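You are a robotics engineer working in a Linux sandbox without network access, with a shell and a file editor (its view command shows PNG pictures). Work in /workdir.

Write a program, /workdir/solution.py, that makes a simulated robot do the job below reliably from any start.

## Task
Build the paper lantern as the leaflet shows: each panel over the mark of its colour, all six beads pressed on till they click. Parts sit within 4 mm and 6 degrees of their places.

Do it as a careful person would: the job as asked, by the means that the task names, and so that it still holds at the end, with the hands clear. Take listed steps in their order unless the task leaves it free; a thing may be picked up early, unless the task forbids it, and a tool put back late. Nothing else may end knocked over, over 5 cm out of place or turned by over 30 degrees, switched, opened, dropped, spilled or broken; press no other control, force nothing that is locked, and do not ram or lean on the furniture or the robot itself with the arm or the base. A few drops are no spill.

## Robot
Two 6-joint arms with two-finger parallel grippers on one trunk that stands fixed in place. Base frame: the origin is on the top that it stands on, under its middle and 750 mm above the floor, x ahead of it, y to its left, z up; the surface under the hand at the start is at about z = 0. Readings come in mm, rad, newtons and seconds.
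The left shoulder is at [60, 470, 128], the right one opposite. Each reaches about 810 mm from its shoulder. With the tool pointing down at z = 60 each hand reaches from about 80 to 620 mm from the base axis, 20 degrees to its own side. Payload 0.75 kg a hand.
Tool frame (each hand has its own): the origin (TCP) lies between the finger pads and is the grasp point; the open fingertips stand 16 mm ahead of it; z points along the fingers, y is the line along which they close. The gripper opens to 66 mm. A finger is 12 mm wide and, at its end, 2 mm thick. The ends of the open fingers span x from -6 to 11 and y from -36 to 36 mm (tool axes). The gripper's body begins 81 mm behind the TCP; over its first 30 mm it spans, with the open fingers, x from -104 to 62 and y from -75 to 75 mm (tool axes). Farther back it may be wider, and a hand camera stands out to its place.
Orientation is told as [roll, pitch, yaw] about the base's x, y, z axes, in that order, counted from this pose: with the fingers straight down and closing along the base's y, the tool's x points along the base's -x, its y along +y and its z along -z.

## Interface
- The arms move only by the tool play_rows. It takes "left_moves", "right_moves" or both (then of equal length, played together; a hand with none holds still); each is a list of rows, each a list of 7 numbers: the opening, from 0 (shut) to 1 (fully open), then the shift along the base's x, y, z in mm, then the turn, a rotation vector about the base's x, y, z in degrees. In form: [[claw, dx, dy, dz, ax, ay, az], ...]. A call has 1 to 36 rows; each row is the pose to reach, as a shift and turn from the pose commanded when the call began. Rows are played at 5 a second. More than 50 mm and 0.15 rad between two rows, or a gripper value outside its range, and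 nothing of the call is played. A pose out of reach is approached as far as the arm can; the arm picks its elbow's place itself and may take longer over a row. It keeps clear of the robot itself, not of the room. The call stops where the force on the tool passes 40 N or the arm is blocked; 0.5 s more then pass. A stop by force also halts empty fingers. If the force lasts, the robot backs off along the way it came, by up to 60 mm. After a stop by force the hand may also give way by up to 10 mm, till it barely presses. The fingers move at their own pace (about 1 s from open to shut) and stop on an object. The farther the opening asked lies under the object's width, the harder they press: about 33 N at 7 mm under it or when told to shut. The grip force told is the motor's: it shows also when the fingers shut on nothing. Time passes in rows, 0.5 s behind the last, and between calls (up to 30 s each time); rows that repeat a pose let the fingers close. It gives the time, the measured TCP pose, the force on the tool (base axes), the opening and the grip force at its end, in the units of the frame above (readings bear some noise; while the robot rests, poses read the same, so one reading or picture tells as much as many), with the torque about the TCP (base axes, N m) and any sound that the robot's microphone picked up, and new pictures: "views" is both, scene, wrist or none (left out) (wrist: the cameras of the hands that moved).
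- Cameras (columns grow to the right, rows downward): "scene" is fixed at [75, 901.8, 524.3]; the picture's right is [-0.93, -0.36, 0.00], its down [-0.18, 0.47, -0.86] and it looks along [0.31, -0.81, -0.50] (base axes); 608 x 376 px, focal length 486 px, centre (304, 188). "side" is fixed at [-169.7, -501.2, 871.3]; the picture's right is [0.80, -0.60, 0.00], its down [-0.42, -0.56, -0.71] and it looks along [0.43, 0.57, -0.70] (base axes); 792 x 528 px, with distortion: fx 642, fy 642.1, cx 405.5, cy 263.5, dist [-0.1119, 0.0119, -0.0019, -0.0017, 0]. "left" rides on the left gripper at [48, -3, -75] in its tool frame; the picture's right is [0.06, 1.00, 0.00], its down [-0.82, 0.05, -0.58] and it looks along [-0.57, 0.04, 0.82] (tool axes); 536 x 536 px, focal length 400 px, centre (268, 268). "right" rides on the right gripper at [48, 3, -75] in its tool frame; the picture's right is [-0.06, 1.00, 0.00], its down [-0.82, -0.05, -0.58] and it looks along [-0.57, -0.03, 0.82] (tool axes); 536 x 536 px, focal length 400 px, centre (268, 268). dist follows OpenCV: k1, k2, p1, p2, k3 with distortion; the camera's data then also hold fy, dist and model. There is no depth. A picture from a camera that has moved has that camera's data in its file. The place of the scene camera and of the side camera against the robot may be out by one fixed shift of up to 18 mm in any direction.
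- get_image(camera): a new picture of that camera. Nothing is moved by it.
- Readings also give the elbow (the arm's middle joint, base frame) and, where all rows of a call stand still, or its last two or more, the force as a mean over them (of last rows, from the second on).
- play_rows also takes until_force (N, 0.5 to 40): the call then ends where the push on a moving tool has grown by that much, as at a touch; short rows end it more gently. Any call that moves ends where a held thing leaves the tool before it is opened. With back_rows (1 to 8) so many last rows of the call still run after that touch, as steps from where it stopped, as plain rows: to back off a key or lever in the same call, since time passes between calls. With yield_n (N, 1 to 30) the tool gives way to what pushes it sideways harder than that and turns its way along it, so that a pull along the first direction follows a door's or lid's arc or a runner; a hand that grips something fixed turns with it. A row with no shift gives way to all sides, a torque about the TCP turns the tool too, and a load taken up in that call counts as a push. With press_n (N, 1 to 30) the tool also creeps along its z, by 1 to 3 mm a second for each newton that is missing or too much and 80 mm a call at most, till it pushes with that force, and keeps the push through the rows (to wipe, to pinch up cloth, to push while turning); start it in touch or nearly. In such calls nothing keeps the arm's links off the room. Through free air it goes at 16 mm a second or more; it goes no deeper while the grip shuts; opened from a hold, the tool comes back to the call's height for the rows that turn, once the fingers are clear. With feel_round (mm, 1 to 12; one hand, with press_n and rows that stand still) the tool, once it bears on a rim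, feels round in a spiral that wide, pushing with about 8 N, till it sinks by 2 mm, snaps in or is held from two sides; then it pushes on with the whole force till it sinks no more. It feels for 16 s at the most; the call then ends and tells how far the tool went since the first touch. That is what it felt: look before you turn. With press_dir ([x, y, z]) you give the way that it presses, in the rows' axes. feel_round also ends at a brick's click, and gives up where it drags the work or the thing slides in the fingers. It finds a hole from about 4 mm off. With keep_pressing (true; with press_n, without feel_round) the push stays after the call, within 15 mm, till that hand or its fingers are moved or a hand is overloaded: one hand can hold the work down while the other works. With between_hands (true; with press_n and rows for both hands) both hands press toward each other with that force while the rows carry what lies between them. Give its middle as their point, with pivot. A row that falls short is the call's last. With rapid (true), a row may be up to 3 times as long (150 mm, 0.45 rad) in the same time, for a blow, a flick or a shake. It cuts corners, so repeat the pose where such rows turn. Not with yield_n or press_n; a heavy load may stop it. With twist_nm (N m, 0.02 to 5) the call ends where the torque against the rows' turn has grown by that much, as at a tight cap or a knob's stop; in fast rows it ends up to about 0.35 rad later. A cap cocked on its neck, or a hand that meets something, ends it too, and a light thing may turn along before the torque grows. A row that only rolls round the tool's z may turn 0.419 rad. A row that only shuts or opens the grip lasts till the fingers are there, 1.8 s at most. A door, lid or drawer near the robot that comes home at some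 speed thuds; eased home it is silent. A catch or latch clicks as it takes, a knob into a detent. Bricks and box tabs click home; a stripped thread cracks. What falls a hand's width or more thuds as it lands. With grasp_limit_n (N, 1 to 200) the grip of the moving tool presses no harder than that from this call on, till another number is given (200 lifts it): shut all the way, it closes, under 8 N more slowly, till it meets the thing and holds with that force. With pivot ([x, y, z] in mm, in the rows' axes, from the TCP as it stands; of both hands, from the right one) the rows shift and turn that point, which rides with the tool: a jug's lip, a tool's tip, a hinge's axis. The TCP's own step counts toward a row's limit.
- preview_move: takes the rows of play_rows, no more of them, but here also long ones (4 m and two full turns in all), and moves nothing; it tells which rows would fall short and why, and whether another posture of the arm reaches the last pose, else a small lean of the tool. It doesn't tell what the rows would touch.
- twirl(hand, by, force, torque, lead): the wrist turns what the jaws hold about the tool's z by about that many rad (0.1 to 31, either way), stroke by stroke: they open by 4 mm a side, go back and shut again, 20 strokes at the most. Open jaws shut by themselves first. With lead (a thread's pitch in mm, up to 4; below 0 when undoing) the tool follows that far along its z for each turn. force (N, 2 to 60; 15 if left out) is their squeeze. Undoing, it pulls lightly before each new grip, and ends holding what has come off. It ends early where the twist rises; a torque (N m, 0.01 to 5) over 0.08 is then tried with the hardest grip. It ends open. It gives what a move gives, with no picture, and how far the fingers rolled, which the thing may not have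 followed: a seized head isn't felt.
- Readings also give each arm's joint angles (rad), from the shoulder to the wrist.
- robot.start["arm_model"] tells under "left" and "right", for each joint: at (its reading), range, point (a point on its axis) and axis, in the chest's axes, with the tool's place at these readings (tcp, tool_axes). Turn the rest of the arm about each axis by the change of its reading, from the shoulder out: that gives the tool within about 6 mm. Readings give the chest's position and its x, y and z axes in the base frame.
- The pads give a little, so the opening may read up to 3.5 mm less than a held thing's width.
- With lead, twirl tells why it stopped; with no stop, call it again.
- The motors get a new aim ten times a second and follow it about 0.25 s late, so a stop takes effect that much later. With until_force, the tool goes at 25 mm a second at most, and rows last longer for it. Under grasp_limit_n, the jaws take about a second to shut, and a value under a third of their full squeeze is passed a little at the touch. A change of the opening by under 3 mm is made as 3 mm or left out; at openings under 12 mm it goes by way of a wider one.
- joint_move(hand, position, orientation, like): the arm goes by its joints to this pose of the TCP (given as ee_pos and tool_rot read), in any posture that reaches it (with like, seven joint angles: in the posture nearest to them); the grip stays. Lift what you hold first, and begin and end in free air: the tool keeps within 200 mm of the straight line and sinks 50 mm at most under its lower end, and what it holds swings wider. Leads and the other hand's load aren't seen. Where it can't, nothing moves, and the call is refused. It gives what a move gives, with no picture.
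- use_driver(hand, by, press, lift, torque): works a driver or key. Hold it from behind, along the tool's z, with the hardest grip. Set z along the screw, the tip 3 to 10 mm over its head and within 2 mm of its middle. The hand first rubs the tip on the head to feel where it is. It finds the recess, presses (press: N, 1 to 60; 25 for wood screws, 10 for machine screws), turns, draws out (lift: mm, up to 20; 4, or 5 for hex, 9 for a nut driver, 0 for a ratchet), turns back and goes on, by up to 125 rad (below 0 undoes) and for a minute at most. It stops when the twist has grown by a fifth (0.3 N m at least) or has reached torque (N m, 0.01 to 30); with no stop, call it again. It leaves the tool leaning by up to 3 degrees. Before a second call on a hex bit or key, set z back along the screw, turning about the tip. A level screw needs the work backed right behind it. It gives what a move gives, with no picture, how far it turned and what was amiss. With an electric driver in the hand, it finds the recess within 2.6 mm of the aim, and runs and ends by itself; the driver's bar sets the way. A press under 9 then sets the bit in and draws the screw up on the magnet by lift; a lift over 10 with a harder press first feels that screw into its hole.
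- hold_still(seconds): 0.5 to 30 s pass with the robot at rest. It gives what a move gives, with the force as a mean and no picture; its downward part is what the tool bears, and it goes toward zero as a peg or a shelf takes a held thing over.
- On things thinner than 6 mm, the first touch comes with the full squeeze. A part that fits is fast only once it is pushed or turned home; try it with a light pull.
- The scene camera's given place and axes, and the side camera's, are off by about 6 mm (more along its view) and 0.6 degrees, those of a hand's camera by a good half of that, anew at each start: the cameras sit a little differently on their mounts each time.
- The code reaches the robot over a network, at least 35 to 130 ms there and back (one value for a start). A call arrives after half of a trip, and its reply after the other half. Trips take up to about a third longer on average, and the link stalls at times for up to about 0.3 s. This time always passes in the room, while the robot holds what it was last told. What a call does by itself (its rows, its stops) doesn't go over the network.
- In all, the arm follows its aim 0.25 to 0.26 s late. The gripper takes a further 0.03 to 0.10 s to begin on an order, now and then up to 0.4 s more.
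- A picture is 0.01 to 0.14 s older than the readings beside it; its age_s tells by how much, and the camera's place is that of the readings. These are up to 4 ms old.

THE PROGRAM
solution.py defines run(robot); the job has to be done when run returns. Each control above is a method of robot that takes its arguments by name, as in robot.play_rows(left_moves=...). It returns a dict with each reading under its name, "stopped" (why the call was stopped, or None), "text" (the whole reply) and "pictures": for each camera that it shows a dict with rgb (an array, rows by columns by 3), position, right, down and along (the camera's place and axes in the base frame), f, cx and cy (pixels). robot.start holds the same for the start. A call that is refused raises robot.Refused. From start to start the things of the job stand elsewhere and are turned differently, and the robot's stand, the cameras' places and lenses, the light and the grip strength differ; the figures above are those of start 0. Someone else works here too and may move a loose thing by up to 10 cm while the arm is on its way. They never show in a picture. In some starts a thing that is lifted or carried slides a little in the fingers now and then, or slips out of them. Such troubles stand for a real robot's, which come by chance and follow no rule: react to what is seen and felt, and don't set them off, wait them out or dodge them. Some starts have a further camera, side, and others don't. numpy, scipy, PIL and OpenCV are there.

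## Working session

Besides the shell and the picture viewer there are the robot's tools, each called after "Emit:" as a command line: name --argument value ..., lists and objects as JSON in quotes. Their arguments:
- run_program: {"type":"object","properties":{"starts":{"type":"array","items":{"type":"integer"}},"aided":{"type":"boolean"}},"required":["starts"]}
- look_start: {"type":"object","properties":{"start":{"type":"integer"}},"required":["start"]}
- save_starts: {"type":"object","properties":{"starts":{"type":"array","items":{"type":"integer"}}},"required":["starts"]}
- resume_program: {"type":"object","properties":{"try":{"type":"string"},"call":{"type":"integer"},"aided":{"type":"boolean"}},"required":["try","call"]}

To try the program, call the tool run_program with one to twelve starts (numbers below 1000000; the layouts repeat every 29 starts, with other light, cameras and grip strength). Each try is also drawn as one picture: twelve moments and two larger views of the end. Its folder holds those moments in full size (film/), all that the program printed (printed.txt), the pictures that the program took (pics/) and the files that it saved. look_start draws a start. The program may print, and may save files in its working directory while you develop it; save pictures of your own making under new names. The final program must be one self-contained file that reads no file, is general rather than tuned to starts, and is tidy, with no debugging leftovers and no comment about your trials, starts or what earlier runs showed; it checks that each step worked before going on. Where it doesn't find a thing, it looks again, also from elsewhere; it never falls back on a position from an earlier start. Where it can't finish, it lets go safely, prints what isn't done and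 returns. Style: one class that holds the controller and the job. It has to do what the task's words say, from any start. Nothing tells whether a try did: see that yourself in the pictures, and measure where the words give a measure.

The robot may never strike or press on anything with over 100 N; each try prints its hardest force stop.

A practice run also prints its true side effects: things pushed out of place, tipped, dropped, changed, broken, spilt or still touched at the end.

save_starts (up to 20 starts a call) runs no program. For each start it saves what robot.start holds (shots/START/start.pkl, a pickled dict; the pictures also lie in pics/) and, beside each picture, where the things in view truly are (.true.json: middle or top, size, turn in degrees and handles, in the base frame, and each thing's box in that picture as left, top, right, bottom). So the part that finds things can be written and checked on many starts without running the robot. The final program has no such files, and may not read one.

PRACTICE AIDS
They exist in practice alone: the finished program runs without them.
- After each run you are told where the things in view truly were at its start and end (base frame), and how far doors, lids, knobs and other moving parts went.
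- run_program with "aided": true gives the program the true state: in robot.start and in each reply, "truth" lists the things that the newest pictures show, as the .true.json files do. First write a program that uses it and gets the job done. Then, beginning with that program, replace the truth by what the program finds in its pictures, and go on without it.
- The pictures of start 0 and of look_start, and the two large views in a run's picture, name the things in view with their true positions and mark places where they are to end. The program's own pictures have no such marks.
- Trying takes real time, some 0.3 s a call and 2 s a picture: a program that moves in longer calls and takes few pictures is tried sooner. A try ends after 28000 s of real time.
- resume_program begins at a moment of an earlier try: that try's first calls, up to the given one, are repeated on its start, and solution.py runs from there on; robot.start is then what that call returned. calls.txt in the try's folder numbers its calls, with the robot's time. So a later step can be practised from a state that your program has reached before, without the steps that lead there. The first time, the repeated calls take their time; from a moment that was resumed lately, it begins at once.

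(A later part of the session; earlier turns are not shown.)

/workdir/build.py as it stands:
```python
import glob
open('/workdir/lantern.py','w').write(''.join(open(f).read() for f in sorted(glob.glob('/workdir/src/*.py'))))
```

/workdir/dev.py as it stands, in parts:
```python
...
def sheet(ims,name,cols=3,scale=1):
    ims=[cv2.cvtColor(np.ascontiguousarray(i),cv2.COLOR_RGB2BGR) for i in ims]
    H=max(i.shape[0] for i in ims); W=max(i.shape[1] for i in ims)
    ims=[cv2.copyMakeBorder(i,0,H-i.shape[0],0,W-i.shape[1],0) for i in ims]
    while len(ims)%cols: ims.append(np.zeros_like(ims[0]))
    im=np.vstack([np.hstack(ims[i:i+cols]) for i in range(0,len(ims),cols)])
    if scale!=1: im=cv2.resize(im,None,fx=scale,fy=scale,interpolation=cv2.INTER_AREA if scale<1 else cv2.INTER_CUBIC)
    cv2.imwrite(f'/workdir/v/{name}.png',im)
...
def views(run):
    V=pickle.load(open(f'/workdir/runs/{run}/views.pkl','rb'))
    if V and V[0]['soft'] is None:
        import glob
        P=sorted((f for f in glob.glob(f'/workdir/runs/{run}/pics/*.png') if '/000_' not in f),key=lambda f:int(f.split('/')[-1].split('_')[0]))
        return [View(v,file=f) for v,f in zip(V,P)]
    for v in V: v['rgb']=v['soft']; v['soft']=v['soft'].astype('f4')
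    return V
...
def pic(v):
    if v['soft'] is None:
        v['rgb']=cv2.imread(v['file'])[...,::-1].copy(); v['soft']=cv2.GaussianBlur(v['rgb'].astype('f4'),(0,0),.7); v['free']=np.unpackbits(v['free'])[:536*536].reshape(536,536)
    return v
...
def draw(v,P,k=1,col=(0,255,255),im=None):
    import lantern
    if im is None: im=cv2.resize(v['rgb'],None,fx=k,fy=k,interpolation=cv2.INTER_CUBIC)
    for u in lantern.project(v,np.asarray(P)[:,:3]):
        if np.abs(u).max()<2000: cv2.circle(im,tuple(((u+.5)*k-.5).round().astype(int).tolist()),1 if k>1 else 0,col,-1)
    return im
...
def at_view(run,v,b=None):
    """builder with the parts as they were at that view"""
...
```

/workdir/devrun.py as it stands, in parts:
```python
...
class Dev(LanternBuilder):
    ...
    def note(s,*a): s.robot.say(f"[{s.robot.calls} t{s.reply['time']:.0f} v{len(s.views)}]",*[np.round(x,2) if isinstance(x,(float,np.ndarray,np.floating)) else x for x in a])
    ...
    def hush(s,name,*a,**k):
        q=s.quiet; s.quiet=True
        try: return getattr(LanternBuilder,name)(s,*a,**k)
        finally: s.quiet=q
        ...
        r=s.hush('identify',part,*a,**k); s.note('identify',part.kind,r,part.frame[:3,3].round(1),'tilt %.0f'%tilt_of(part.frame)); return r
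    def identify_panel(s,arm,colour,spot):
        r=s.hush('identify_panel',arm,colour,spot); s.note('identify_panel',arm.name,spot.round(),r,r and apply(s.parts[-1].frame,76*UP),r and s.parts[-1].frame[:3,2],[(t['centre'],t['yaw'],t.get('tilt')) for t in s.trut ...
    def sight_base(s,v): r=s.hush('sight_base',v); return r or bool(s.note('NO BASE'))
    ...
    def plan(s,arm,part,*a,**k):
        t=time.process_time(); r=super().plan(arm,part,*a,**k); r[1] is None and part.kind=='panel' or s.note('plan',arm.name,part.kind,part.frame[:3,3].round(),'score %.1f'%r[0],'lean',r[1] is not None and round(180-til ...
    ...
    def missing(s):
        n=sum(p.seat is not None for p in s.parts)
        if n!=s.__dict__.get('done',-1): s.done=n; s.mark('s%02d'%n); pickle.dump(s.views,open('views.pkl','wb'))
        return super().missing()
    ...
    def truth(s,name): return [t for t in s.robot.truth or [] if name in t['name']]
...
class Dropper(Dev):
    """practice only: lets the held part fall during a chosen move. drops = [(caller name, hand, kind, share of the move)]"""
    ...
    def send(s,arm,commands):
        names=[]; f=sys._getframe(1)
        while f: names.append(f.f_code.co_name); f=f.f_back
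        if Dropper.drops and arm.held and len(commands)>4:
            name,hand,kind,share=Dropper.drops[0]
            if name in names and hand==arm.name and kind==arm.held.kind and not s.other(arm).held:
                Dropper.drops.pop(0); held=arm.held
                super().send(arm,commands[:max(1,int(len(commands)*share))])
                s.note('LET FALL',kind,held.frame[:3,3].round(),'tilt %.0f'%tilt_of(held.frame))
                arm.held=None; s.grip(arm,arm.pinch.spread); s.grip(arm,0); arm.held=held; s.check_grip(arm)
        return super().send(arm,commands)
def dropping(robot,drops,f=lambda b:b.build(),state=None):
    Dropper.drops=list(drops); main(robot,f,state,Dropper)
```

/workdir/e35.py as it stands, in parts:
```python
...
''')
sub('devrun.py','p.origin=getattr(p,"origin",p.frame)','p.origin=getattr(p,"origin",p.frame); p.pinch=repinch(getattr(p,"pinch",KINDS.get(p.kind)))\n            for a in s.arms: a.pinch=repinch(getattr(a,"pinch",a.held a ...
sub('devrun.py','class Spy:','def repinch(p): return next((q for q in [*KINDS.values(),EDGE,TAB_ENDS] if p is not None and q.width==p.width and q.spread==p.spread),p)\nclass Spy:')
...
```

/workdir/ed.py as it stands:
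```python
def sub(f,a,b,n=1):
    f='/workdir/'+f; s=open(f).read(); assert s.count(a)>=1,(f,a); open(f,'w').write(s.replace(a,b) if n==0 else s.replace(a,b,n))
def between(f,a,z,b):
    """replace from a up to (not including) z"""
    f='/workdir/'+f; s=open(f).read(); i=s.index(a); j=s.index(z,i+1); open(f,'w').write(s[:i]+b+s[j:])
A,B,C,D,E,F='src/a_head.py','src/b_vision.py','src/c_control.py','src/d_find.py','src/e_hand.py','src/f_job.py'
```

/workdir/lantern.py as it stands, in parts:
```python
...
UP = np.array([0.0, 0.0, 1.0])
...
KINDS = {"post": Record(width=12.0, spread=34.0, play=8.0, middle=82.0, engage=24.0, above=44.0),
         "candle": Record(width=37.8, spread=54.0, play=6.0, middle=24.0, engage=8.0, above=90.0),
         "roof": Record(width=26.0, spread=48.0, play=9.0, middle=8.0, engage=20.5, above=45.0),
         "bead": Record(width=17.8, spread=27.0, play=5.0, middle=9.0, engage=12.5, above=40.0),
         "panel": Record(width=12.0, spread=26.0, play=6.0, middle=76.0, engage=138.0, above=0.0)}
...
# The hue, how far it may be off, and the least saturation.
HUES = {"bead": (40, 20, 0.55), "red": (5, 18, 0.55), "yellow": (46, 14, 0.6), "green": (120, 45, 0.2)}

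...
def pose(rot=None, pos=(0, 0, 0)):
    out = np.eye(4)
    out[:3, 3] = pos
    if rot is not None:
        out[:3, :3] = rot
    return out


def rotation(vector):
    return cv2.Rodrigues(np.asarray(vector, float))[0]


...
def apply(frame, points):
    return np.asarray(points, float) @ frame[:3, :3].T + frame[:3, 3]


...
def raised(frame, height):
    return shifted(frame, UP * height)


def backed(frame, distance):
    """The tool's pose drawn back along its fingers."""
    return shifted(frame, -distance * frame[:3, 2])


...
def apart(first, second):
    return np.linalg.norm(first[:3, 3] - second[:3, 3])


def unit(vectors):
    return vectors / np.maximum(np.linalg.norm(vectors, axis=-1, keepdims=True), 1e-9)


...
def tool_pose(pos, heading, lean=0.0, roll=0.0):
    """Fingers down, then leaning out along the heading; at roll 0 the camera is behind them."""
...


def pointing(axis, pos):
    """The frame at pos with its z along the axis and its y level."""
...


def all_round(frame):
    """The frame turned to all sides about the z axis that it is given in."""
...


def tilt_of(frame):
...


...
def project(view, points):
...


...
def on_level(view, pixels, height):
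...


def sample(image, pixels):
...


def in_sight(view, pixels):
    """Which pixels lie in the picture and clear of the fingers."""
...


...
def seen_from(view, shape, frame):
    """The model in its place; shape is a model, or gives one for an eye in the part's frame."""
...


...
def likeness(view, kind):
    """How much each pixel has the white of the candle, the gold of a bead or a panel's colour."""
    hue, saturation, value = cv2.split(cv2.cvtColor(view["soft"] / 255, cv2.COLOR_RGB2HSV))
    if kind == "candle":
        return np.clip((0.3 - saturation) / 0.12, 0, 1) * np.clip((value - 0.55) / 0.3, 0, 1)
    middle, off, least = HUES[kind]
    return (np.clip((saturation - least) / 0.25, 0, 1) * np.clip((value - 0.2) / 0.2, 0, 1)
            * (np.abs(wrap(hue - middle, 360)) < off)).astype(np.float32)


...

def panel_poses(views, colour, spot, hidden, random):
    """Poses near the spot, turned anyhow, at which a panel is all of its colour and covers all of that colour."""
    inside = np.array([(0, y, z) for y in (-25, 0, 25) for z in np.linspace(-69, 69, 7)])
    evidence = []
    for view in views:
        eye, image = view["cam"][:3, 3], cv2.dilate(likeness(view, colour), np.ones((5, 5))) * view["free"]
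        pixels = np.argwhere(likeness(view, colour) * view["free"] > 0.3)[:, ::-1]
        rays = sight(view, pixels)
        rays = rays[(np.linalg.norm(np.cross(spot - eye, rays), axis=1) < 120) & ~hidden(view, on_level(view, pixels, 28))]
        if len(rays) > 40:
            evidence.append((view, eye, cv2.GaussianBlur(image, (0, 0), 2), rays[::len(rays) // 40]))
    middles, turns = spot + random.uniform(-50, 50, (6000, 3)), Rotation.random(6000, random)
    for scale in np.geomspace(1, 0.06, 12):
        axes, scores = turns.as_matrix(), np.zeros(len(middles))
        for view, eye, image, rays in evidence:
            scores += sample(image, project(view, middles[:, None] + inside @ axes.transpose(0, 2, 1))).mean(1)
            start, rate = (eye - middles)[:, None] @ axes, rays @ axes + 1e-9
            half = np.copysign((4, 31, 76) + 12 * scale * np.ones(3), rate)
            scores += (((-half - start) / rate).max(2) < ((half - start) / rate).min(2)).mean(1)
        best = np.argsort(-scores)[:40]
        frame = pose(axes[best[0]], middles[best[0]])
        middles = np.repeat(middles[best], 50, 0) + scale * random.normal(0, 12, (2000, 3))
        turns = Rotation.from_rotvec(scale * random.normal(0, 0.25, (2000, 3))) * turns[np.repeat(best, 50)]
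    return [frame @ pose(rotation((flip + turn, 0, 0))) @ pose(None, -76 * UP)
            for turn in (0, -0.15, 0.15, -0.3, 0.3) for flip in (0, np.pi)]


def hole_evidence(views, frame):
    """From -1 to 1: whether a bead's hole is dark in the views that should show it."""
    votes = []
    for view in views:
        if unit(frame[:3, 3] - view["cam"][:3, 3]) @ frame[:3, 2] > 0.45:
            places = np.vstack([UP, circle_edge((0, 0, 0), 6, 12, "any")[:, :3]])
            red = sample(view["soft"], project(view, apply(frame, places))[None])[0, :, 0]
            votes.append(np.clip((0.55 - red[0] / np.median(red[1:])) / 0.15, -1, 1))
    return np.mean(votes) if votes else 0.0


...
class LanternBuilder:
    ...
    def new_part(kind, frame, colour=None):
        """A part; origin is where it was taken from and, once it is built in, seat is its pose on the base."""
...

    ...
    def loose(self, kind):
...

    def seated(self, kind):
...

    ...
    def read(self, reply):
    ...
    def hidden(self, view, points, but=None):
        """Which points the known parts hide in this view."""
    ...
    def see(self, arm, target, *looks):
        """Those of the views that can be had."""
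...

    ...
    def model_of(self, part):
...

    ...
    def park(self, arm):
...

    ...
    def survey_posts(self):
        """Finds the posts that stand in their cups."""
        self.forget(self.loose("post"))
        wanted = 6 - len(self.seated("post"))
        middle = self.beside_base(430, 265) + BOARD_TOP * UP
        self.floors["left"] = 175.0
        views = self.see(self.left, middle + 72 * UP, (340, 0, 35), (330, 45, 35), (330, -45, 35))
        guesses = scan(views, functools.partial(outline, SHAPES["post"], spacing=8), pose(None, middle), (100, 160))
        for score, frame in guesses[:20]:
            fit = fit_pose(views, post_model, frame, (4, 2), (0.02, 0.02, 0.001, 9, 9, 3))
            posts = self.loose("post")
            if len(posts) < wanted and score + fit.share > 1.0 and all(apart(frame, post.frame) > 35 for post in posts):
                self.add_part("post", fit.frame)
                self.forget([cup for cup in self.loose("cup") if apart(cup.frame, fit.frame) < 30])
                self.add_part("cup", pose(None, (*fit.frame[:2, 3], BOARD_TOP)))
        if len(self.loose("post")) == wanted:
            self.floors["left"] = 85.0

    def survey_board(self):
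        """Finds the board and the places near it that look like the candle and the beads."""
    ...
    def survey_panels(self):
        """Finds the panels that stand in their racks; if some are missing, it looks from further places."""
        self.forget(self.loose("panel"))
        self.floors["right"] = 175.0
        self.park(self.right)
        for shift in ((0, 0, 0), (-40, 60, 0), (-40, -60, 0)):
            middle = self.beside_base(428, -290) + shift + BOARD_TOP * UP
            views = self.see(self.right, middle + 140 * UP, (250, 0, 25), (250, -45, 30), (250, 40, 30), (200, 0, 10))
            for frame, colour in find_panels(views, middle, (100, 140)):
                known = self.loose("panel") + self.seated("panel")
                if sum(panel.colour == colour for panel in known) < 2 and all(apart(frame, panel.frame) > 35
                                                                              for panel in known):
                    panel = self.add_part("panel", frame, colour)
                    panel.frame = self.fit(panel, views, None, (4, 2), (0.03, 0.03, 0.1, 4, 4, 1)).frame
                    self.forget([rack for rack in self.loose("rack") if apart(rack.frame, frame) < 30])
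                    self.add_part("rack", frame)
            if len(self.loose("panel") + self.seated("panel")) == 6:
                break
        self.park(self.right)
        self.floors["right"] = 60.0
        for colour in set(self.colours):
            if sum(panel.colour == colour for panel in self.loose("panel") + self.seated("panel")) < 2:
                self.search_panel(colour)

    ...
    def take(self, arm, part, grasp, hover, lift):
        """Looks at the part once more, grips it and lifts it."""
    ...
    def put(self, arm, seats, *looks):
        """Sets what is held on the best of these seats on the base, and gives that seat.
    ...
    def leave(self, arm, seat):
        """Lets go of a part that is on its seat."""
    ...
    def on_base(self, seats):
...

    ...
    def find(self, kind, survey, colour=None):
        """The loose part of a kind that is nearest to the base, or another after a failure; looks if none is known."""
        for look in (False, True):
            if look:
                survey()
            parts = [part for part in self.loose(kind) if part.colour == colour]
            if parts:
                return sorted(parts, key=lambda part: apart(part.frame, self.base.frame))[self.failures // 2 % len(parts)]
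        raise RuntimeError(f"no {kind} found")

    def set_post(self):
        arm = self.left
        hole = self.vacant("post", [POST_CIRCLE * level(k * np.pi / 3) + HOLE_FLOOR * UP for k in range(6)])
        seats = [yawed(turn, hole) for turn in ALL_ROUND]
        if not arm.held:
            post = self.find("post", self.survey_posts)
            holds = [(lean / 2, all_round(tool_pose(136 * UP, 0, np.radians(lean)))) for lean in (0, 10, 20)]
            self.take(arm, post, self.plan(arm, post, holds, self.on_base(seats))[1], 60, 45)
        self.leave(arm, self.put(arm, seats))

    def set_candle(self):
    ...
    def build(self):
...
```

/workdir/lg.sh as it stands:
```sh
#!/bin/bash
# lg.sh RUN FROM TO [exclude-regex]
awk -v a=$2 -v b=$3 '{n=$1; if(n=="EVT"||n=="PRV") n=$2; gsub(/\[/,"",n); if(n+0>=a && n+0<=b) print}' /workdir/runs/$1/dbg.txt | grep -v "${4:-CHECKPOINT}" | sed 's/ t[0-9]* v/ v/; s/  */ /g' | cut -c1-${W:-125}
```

View /workdir/runs/048_start126/film.png

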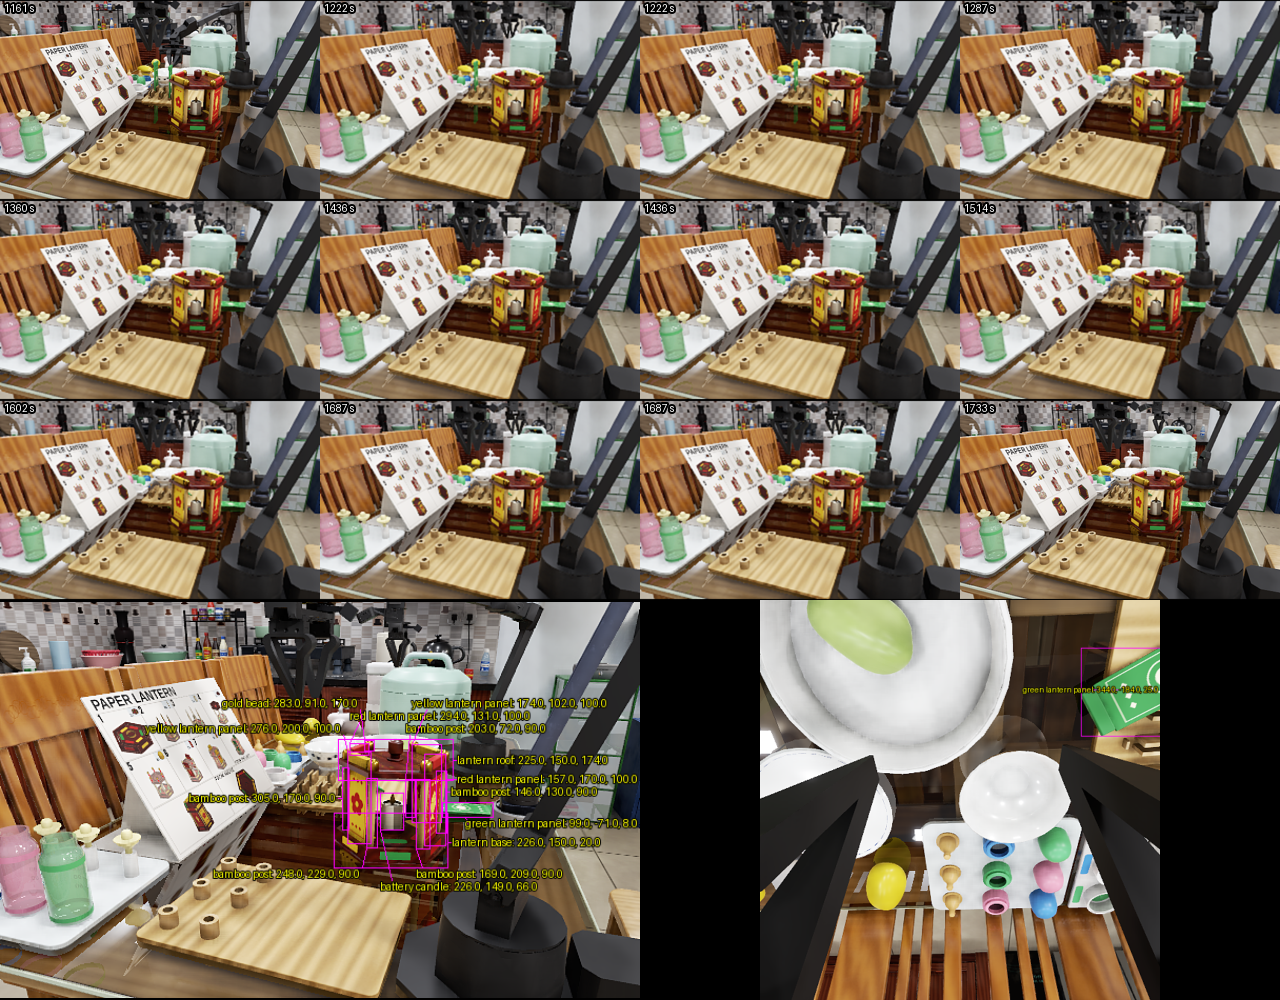

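```bash
cd /workdir && cat > t35.py <<'E'
from dev import *
from lantern import *
ims=[]
for run in ('044_start119','044_start122','044_start123','044_start126','042_start139','042_start141','042_start142','041_start120','041_start125','041_start129','034_start5','034_start8'):
    V=views(run); k=[i for i,v in enumerate(V) if sum(p[0]=='post' for p in v['parts'])==6][0]; v=pic(V[k-2])
    P=[F for kk,F in V[k]['parts'] if kk=='post']
    hsv=cv2.cvtColor(v['soft']/255,cv2.COLOR_RGB2HSV)
    pts=np.vstack([apply(F,[(0,0,z) for z in range(30,140,5)]) for F in P]); c=sample(hsv,project(v,pts)[None])[0]
    m=np.mean([F[:3,3] for F in P],0); pts=np.array([(m[0]-110+x,m[1]+y,8) for x in range(-30,20,5) for y in range(-60,60,5)]); u=project(v,pts); d=sample(hsv,u[in_sight(v,u)][None])[0]
    print(run,'post',np.percentile(c,[15,50,85],axis=0).T.round(2).tolist(),'board',np.percentile(d,[50],axis=0).round(2).tolist())
    ims.append(v['rgb'])
sheet(ims,'a',4,.55)
E
python3 t35.py | sed 's/\(\.[0-9][0-9]\)[0-9]*/\1/g'
```

```text
044_start119 post [[38.17, 41.78, 44.07], [0.51, 0.57, 0.61], [0.63, 0.69, 0.73]] board [[48.34, 0.32, 0.8]]
044_start122 post [[35.07, 38.05, 39.8], [0.54, 0.59, 0.64], [0.67, 0.73, 0.76]] board [[42.22, 0.32, 0.89]]
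044_start123 post [[33.73, 36.26, 38.04], [0.57, 0.61, 0.66], [0.74, 0.79, 0.84]] board [[36.92, 0.4, 0.89]]
044_start126 post [[36.01, 37.97, 39.87], [0.55, 0.6, 0.63], [0.77, 0.83, 0.88]] board [[43.98, 0.33, 0.99]]
042_start139 post [[34.02, 37.21, 39.02], [0.57, 0.62, 0.67], [0.64, 0.71, 0.74]] board [[41.55, 0.35, 0.82]]
042_start141 post [[36.33, 38.96, 41.02], [0.56, 0.62, 0.66], [0.61, 0.66, 0.7]] board [[45.24, 0.33, 0.82]]
042_start142 post [[33.57, 36.18, 38.05], [0.55, 0.61, 0.66], [0.64, 0.7, 0.74]] board [[40.2, 0.37, 0.86]]
041_start120 post [[33.01, 35.18, 36.79], [0.57, 0.6, 0.65], [0.71, 0.77, 0.81]] board [[38.65, 0.35, 0.97]]
041_start125 post [[34.63, 37.9, 40.22], [0.53, 0.58, 0.63], [0.73, 0.81, 0.85]] board [[40.58, 0.41, 0.91]]
041_start129 post [[34.4, 38.11, 40.05], [0.57, 0.63, 0.68], [0.57, 0.63, 0.67]] board [[41.62, 0.39, 0.74]]
034_start5 post [[31.58, 33.55, 34.91], [0.6, 0.66, 0.7], [0.68, 0.74, 0.78]] board [[38.12, 0.4, 0.93]]
034_start8 post [[35.27, 37.54, 39.18], [0.59, 0.64, 0.68], [0.64, 0.68, 0.71]] board [[43.41, 0.39, 0.81]]
```

View /workdir/v/a.png

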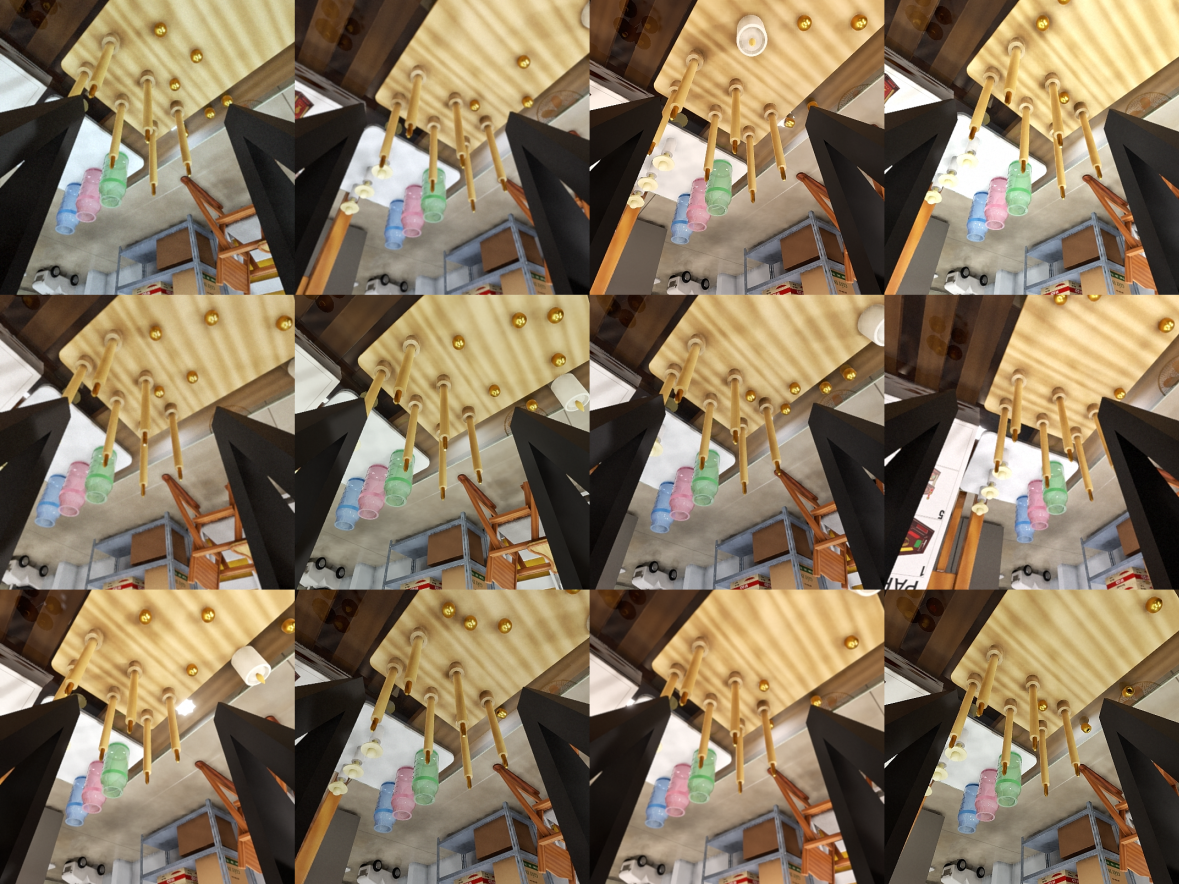

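```bash
cd /workdir && for x in "044_start123 201" "041_start129 250" "044_start119 697" "044_start123 838"; do set -- $x; echo "== $1"; W=170 ./lg.sh $1 $(($2-4)) $2 'CHECKPOINT\|settle\|  fit\|plan\|locate\|lag' | cut -c1-170; grep -E "^ *($(($2-2))|$(($2-1))|$2)\b" runs/$1/calls.txt | cut -c1-100; done
```

```text
== 044_start123
[199 v56] grip left 0 -> 24.7 31.1
EVT 201 373.6 stopped in row 4 (left hand): the held thing left the tool; the commanded pose is now the measured one ['stopped in row 4 (left hand): the held thing left t
[201 v56] TROUBLE the roof has slipped out of the fingers send:925 < follow:938 < travel:953 < go:958 < put:1475 < set_roof:1652 < build:1852
199 369.3 s play_rows
200 371.1 s play_rows
201 373.6 s play_rows
== 041_start129
[249 v67] grip left 0 -> 24.8 32.5
EVT 250 441.8 stopped in row 6 (left hand): the held thing left the tool; the commanded pose is now the measured one ['stopped in row 6 (left hand): the held thing left t
[250 v67] TROUBLE the roof has slipped out of the fingers send:920 < follow:933 < slide:960 < take:1387 < set_roof:1622 < build:1815
248 438.1 s play_rows
249 439.7 s play_rows
250 441.8 s play_rows
== 044_start119
[695 v167] grip right 0 -> 10.9 32.7
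EVT 697 1395.0 stopped in row 16 (right hand): the held thing left the tool; the commanded pose is now the measured one ['heard: thud', 'stopped in row 16 (right hand): t
[697 v167] TROUBLE the panel has slipped out of the fingers send:925 < follow:938 < travel:953 < go:958 < hand_over:1751 < set_panel:1714 < build:1852
695 1386.5 s play_rows
696 1388.3 s play_rows
697 1395.0 s play_rows
== 044_start123
[836 v180] grip right 0 -> 10.8 31.6
EVT 838 1425.1 stopped in row 5 (right hand): the held thing left the tool; the commanded pose is now the measured one ['stopped in row 5 (right hand): the held thing lef
[838 v180] TROUBLE the panel has slipped out of the fingers send:925 < follow:938 < travel:953 < go:958 < hand_over:1751 < set_panel:1714 < build:1852
836 1419.3 s play_rows
837 1421.2 s play_rows
838 1425.1 s play_rows
```

```bash
cd /workdir && rm -rf src_v5 && cp -r src src_v5 && cat > e38.py <<'E'
from ed import *
between(B,'def panel_poses(','def hole_evidence(','''def fallen_pose(views, part, middle, extent, hidden, random):
    """The pose of its middle at which a post or a panel, turned anyhow, best covers its colour, and how well."""
    half = part.shape[0].max(0) * (1, 1, 0) + KINDS[part.kind].middle * UP
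    inside = half * list(itertools.product([0], (-0.7, 0, 0.7), np.linspace(-0.92, 0.92, 11)))
    images = []
    for view in views:
        image = cv2.morphologyEx(likeness(view, part.colour or part.kind), cv2.MORPH_CLOSE, np.ones((5, 5)))
        image = np.dstack([image, np.ones_like(image)]) * view["free"][..., None]
        pixels = np.argwhere(image[..., 0] > 0)
        places = on_level(view, pixels[:, ::-1], 28)
        image[tuple(pixels[hidden(view, places) | (places[:, 0] > 580)].T)] = 0
        images.append(cv2.GaussianBlur(image, (0, 0), 1.5))
    middles = middle + random.uniform(-1, 1, (20000, 3)) * extent
    turns = Rotation.from_euler("ZYZ", random.normal(np.pi / 2, (9, 0.4, 9), (20000, 3)))
    for scale in np.geomspace(1, 0.04, 16):
        axes = turns.as_matrix()
        points = middles[:, None] + inside @ axes.transpose(0, 2, 1)
        shares = np.array([sample(image, project(view, points)).mean(1) for view, image in zip(views, images)])
        areas = [np.abs(unit(view["cam"][:3, 3] - middles)[:, None] @ axes)[:, 0] @ (1 / half) for view in views]
        best = np.argsort(((shares @ (-1, 0.5 * (1 - scale))) * areas).sum(0))[:60]
        found = pose(axes[best[0]], middles[best[0]]), shares[:, best[0], 0].mean()
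        middles = np.repeat(middles[best], 40, 0) + scale * random.normal(0, 12, (2400, 3))
        turns = Rotation.from_rotvec(scale * random.normal(0, 0.2, (2400, 3))) * turns[np.repeat(best, 40)]
    return found


''')
sub(B,"the gold of a bead or a panel's colour","the gold of a bead, a post's or a panel's colour")
sub(A,'HUES = {"bead": (40, 20, 0.55), ','HUES = {"bead": (40, 20, 0.55), "post": (38, 12, 0.38),\n        ')
between(D,'        self.floors["right"] = 60.0\n','ZZZ','') if 0 else None
s=open('src/d_find.py').read()
s=s[:s.index('        self.floors["right"] = 60.0\n')]+'''        self.floors["right"] = 30.0
        for colour in dict.fromkeys(self.colours):
            known = sum(panel.colour == colour for panel in self.loose("panel") + self.seated("panel"))
            if known < 2 and self.search_fallen("panel", colour) and known < 1:
                self.search_fallen("panel", colour)

    def search_fallen(self, kind, colour=None):
        """Searches the table for a post or a panel that does not stand, first where something last fell."""
        part = self.new_part(kind, np.eye(4), colour)
        places = sorted(map(np.array, itertools.product((170, 400), (-200, 0, 250, 500), [30])),
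                        key=lambda place: np.linalg.norm(place - self.fell))
        for place in places:
            arm = self.left if place[1] > 0 else self.right
            views = self.see(arm, place, (420, 0, 15), (420, 40, 30))
            frame, share = fallen_pose(views, part, place, (170, 170, 25), self.hidden, self.random)
            found = share > 0.25 and self.identify_fallen(arm, part, frame[:3, 3])
            self.park(arm)
            if found:
                self.parts.append(part)
                return True
        return False

    def identify_fallen(self, arm, part, spot):
        """Looks closely for how a post or a panel lies at the spot; False if none is there."""
        views = self.see(arm, spot, (320, 0, 10), (320, -50, 35), (320, 50, 35))
        frame, share = fallen_pose(views, part, spot, (50, 50, 30), self.hidden, self.random)
        steps = [(turn, 0) for turn in (0, -0.15, 0.15)] + [(0, shift) for shift in (-16, -8, 8, 16)]
        starts = [frame @ pose(rotation((flip + turn, 0, 0))) @ pose(None, (shift - KINDS[part.kind].middle) * UP)
                  for turn, shift in steps for flip in (0, np.pi)]
        fit = max((self.fit(part, views, start, (12, 8, 5, 3, 2), (0.2, 0.2, 0.2, 9, 9, 9)) for start in starts),
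                  key=lambda fit: fit.good)
        part.frame = raised(fit.frame, max(0, -apply(fit.frame, np.vstack(part.shape))[:, 2].min()))
        if part.kind == "post":
            part.frame = pointing(part.frame[:3, 2], part.frame[:3, 3])
        return share > 0.3 and fit.share > 0.27 and fit.good > 70
'''
open('src/d_find.py','w').write(s)
sub(D,'''        if len(self.loose("post")) == wanted:
            self.floors["left"] = 85.0
''','''        if len(self.loose("post")) < wanted and self.fell.any():
            self.search_fallen("post")
        if len(self.loose("post")) == wanted:
            self.floors["left"] = 85.0
''')
sub(F,'''                return sorted(parts, key=lambda part: apart(part.frame, self.base.frame))[self.failures // 2 % len(parts)]''',
'''                parts.sort(key=lambda part: apart(part.frame, self.base.frame) * (1 + tilt_of(part.frame) / 45))
                return parts[self.failures // 2 % len(parts)]''')
sub(F,'''            self.take(arm, post, self.plan(arm, post, holds, self.on_base(seats))[1], 60, 45)
        self.leave(arm, self.put(arm, seats))
''','''            if tilt_of(post.frame) > 15:
                self.survey_board()
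                holds = [(back + lean / 20 - height / 20, all_round(backed(tool_pose(height * UP, 0, np.radians(lean)), back)))
                         for lean in (30, 45, 60, 72) for back in (6, 10, 13, 15, 17) for height in (130, 105)]
            grasp = self.plan(arm, post, holds, self.on_base(seats))[1]
            self.take(arm, post, grasp if grasp is None else backed(grasp, -2 * (tilt_of(post.frame) > 15)), 60, 45)
        looks = [(300, 0, 55)] * (tilt_of(arm.hold) < 155)
        self.leave(arm, self.put(arm, seats, *looks))
        if looks:
            self.park(self.right)
''')
sub('devrun.py','''    def identify_panel(s,arm,colour,spot):
        r=s.hush('identify_panel',arm,colour,spot); s.note('identify_panel',arm.name,spot.round(),r,r and apply(s.parts[-1].frame,76*UP),r and s.parts[-1].frame[:3,2],[(t['centre'],t['yaw'],t.get('tilt')) for t in s.truth(colour)]); return r''',
'''    def identify_fallen(s,arm,part,spot):
        r=s.hush('identify_fallen',arm,part,spot); s.note('identify_fallen',arm.name,spot.round(),r,apply(part.frame,KINDS[part.kind].middle*UP).round(),part.frame[:3,2],[(t['centre'],t['yaw'],t.get('tilt')) for t in s.truth(part.colour or part.kind) if t.get('tilt',0)>10]); return r''')
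E
python3 e38.py; python3 build.py; cat > t33.py <<'E'
from dev import *
from lantern import *
import time
ims=[]
for run,idx,spot in (('044_start119',(168,171,173),(400,0,30)),('044_start123',(181,183,185),(400,-200,30)),('044_start126',(138,140,142),(400,0,30)),('048_start126',(14,15,16),(400,-200,30))):
    V=views(run); vs=[pic(V[i]) for i in idx]; b=at_view(run,pic(V[idx[-1]+(6 if run<'048' else 0)])); b.random=np.random.default_rng(0)
    part=b.new_part('panel',np.eye(4),'green')
    t=time.time(); F,sh=fallen_pose(vs[:2],part,np.array(spot),(170,170,25),b.hidden,b.random); print('coarse',F[:3,3],F[:3,2],sh,time.time()-t)
    b.see=lambda *a:vs
    t=time.time(); r=b.identify_fallen(b.right,part,F[:3,3]); F=part.frame
    f=b.fit(part,vs); print(r,apply(F,76*UP),F[:3,2],F[:3,0],f.share,f.good,time.time()-t)
    for v in vs: ims.append(draw(v,seen_from(v,b.model_of(part),F),col=(255,0,255)))
    for c in('red','yellow',None):
        F,sh=fallen_pose(vs[:2],b.new_part('panel' if c else 'post',np.eye(4),c),np.array(spot),(170,170,25),b.hidden,b.random); print('   ',c,F[:3,3].round(),round(sh,2))
sheet(ims,'a',3,.6)
E
python3 t33.py
```

```text
coarse [437.14  57.76 -51.95] [ 0.22 -0.91 -0.34] 0.9202674 1.2424263954162598
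True [422.47  29.65   7.49] [ 0.1  -0.99  0.01] [-0.08  0.    1.  ] 0.13145121334931234 94.7763248248542 4.033828258514404
    red [567.  25.  42.] 0.22
    yellow [196. 194.  -4.] 0.05
    None [ 475. -108.  -28.] 0.62
coarse [ 386.23 -192.26   -9.2 ] [-0.56  0.83 -0.05] 0.91617006 1.1706907749176025
True [ 386.83 -197.26    8.22] [ 0.56 -0.83 -0.02] [-0.    0.03 -1.  ] 0.3262462504102217 209.12384651295213 3.2873475551605225
    red [578. -34.  29.] 0.14
    yellow [574. -13.  33.] 0.03
    None [ 483. -158.  -46.] 0.63
coarse [389.77  46.46 -54.12] [-0.   -0.98  0.18] 0.40481907 1.000213384628296
True [389.1   31.33  53.04] [ 0.09  0.93 -0.35] [ 0.99 -0.11 -0.05] 0.15636722468780295 49.72477745072134 4.246217966079712
    red [496. 189. 107.] 0.0
    yellow [586.  20.  20.] 0.09
    None [ 458. -112.    7.] 0.58
coarse [ 370.65 -183.37  -29.52] [-0.42  0.91 -0.05] 0.9424554 1.2636628150939941
True [ 338.39 -180.53   24.77] [ 0.5  -0.87  0.  ] [ 0.46  0.26 -0.85] 0.6186476958372324 390.36669607329367 4.4595091342926025
    red [523.  49.  62.] 0.0
    yellow [480. -49.  -7.] 0.05
    None [ 403. -126.   30.] 0.57
```

```bash
cd /workdir && cat > e39.py <<'E'
from ed import *
between(B,'def fallen_pose(','def hole_evidence(','''def fallen_pose(views, part, middle, extent, hidden, random):
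    """The pose of its middle at which a post or a panel, turned anyhow, best covers its colour, and how well."""
    half = part.shape[0].max(0) * (1, 1, 0) + KINDS[part.kind].middle * UP
    lines = np.r_[half[1] * np.array([-0.7, 0, 0.7]), -half[1] - 8, half[1] + 8]
    probes = np.array(list(itertools.product([0], lines, np.linspace(-0.92, 0.92, 11) * half[2])))
    inside = np.abs(probes[:, 1]) < half[1]
    images = []
    for view in views:
        image = cv2.morphologyEx(likeness(view, part.colour or part.kind), cv2.MORPH_CLOSE, np.ones((5, 5)))
        image = np.dstack([image, np.ones_like(image)]) * view["free"][..., None]
        pixels = np.argwhere(image[..., 0] > 0)
        places = on_level(view, pixels[:, ::-1], 28)
        image[tuple(pixels[hidden(view, places) | (places[:, 0] > 580)].T)] = 0
        images.append(cv2.GaussianBlur(image, (0, 0), 1.5))
    middles = middle + random.uniform(-1, 1, (20000, 3)) * extent
    turns = Rotation.from_euler("ZYZ", random.normal(np.pi / 2, (9, 0.4, 9), (20000, 3)))
    for scale in np.geomspace(1, 0.04, 16):
        axes, scores, shares = turns.as_matrix(), 0, []
        for view, image in zip(views, images):
            found = sample(image, project(view, middles[:, None] + probes @ axes.transpose(0, 2, 1)))
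            (colour, shown), beside = found[:, inside].mean(1).T, found[:, ~inside, 0].mean(1)
            away = view["cam"][:3, 3] - middles
            area = np.abs(away[:, None] @ axes)[:, 0] @ (1 / half) / np.linalg.norm(away, axis=1) ** 3
            scores += area * (colour - 0.7 * beside - 0.4 * (1 - scale) * shown)
            shares.append(colour - 0.7 * beside)
        best = np.argsort(-scores)[:60]
        result = pose(axes[best[0]], middles[best[0]]), np.mean(shares, 0)[best[0]]
        middles = np.maximum(np.repeat(middles[best], 40, 0) + scale * random.normal(0, 12, (2400, 3)), (0, -999, 3))
        turns = Rotation.from_rotvec(scale * random.normal(0, 0.2, (2400, 3))) * turns[np.repeat(best, 40)]
    return result


''')
E
python3 e39.py; python3 build.py; python3 t33.py
```

```text
coarse [407.87  25.12  14.85] [ 0.09 -1.    0.01] 0.9013299 1.678736925125122
True [415.19  16.82   8.5 ] [ 0.1  -0.99  0.01] [0.08 0.02 1.  ] 0.4388764819460092 319.0632023747487 4.26418924331665
    red [561.  22.  48.] 0.22
    yellow [210.  98. 114.] 0.04
    None [ 408. -107.   98.] 0.38
coarse [ 375.19 -193.61   85.03] [-0.56  0.82  0.14] 0.814644 0.855665922164917
True [ 371.3  -194.68   64.79] [ 0.57 -0.8  -0.18] [-0.02 -0.23  0.97] 0.28893731194875716 159.7823335076627 4.649342775344849
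    red [576. -36.  32.] 0.14
    yellow [588. -32.   9.] 0.14
    None [ 460. -154.   18.] 0.47
coarse [359.19  12.4   90.01] [-0.13  0.79  0.6 ] 0.31437403 1.7190768718719482
True [368.59  13.17  42.91] [ 0.02  0.98 -0.2 ] [ 1.   -0.02  0.01] 0.4889444333775156 141.304941246102 5.338966131210327
    red [562.  33.   4.] 0.13
    yellow [600.  34.   3.] 0.1
    None [451. -98.  14.] 0.44
coarse [ 324.44 -185.43   47.25] [ 0.43 -0.88  0.2 ] 0.8601248 1.757044792175293
True [ 338.39 -180.56   24.84] [ 0.5  -0.87  0.  ] [ 0.46  0.26 -0.85] 0.6189635495323018 390.56599975488245 6.067946910858154
    red [543.  15.  27.] 0.2
    yellow [469. -52.   3.] 0.05
    None [ 393. -132.   38.] 0.45
```

```bash
cd /workdir && python3 - <<'E'
from ed import *
sub(B,"np.array([-0.7, 0, 0.7])","np.array([-0.9, 0, 0.9])")
sub(B,"np.linspace(-0.92, 0.92, 11) * half[2]","np.linspace(-1, 1, 11) * half[2]")
E
python3 build.py; cat > t36.py <<'E'
from dev import *
from lantern import *
run,idx,spot=('044_start119',(168,171,173),(400,0,30))
V=views(run); vs=[pic(V[i]) for i in idx]; b=at_view(run,pic(V[idx[-1]+6])); b.random=np.random.default_rng(0)
part=b.new_part('panel',np.eye(4),'green'); b.see=lambda *a:vs
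of=b.fit; R=[]
def fit(*a,**k):
    f=of(*a,**k); R.append(f); print(apply(f.frame,76*UP),f.frame[:3,2],round(f.share,2),round(f.good),f.looked); return f
b.fit=fit; b.identify_fallen(b.right,part,np.array((408,25,15.)))
ims=[]
for sg in (1,-1):
    f=max((f for f in R if f.frame[1,2]*sg>0),key=lambda f:f.good)
    for v in vs:
        im=draw(v,seen_from(v,b.model_of(part),f.frame),3,col=(255,0,255)); u=(project(v,apply(f.frame,76*UP))*3).astype(int); x,y=np.clip(u-300,0,1008); ims.append(im[y:y+600,x:x+600])
sheet(ims,'a',3,.6)
E
python3 t36.py
```

```text
[414.35  30.6    6.88] [-0.1   0.99 -0.01] 0.5 310 625
[413.13  31.25   9.59] [ 0.09 -1.    0.04] 0.4 281 710
[414.35  30.57   6.92] [-0.1   0.99 -0.01] 0.5 312 625
[414.83  30.02   5.19] [ 0.06 -0.99  0.14] 0.3 223 754
[414.38  30.63   6.82] [-0.1   0.99 -0.01] 0.5 310 625
[412.96  31.44  10.  ] [ 0.1  -0.99  0.03] 0.41 294 711
[415.74  14.21   7.56] [-0.11  0.99  0.01] 0.42 269 637
[411.96  48.55   7.67] [ 0.11 -0.99 -0.01] 0.35 240 683
[414.33  30.56   6.93] [-0.1   0.99 -0.01] 0.51 316 625
[413.3   44.34   5.92] [ 0.06 -0.99  0.09] 0.31 224 725
[414.47  41.94   3.34] [-0.05  0.99 -0.13] 0.31 185 604
[415.9   26.08   3.68] [ 0.07 -0.99  0.1 ] 0.33 233 714
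[413.25  45.03   5.85] [-0.09  1.   -0.04] 0.44 265 609
[415.17  16.69   8.53] [ 0.1  -0.99  0.01] 0.45 331 727
```

View /workdir/v/a.png

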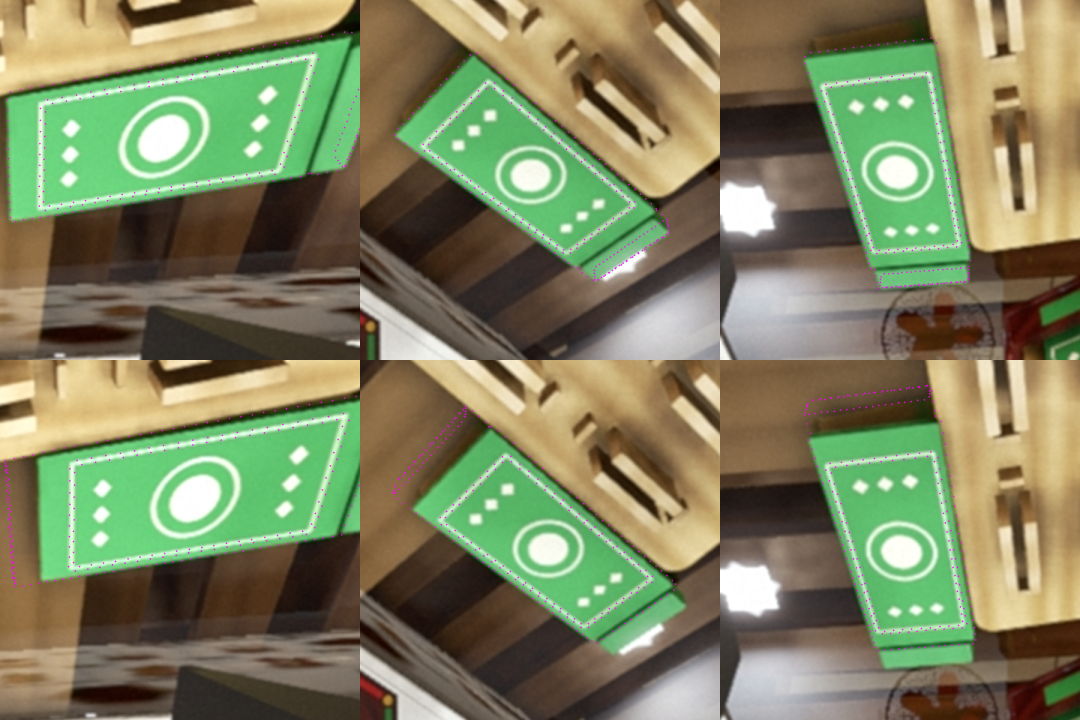

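```bash
cd /workdir && python3 - <<'E'
from ed import *
sub(D,"for shift in (-16, -8, 8, 16)]","for shift in (-8, 8)]")
sub(D,"                  key=lambda fit: fit.good)\n        part.frame = raised","                  key=lambda fit: fit.share * min(fit.good, 150))\n        part.frame = raised")
E
python3 build.py; python3 t33.py | grep -v "^   "; cat > solution.py <<'E'
import sys; sys.path.insert(0,'/workdir')
from devrun import *
def run(robot):
    k=int(abs(robot.start['right_ee_pos'][0])*10)%3
    dropping(robot,[('put','left','post',(.08,.3,.6)[k]),('take','left','candle',.9),('put','left','bead',(.3,.6,.1)[k]),('hand_over','right','panel',(.1,.25,.5)[k])])
E
sed -i 's/if Dropper.drops and arm.held and len(commands)>4:/if Dropper.drops and arm.held and len(commands)>4 and (len(s.seated("post"))>1):/' devrun.py
```

```text
coarse [416.46  32.95   3.  ] [-0.07  0.99 -0.08] 0.8413645 1.6488733291625977
True [414.31  30.58   8.77] [-0.1   0.99 -0.01] [0.07 0.02 1.  ] 0.48052149598793203 300.3259349924575 2.137998342514038
coarse [ 372.83 -188.54   50.55] [ 0.56 -0.83 -0.07] 0.76955384 1.480090618133545
True [ 377.99 -194.32   35.98] [ 0.56 -0.83  0.01] [0.02 0.02 1.  ] 0.6209198556089917 388.69582961122876 4.0030670166015625
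coarse [373.12  13.89  45.87] [-0.05 -0.9   0.44] 0.30411983 1.6399428844451904
False [371.98  15.6   48.16] [-0.1  -0.96  0.24] [-0.99  0.11  0.01] 0.25401217294892464 108.2091856762419 3.6557750701904297
coarse [ 340.66 -182.72   20.9 ] [-0.53  0.84  0.09] 0.8392483 1.137136697769165
True [ 338.36 -180.57   24.75] [ 0.5  -0.87  0.  ] [-0.46 -0.26  0.85] 0.6264631322978436 395.92469961223713 2.7602765560150146
```

```bash
cd /workdir && cat > solution.py <<'E'
import sys; sys.path.insert(0,'/workdir')
from devrun import *
def job(b):
    om=b.missing; Dropper.missing=lambda s:[m for m in Dev.missing(s) if m[0] in('post','candle')]; del om
    b.build()
def run(robot):
    k=int(abs(robot.start['right_ee_pos'][0])*10)%3
    dropping(robot,[('put','left','post',(.08,.3,.6)[k]),('put','left','candle',(.5,.1,.3)[k])],job)
E
```

```text
(no output)
```

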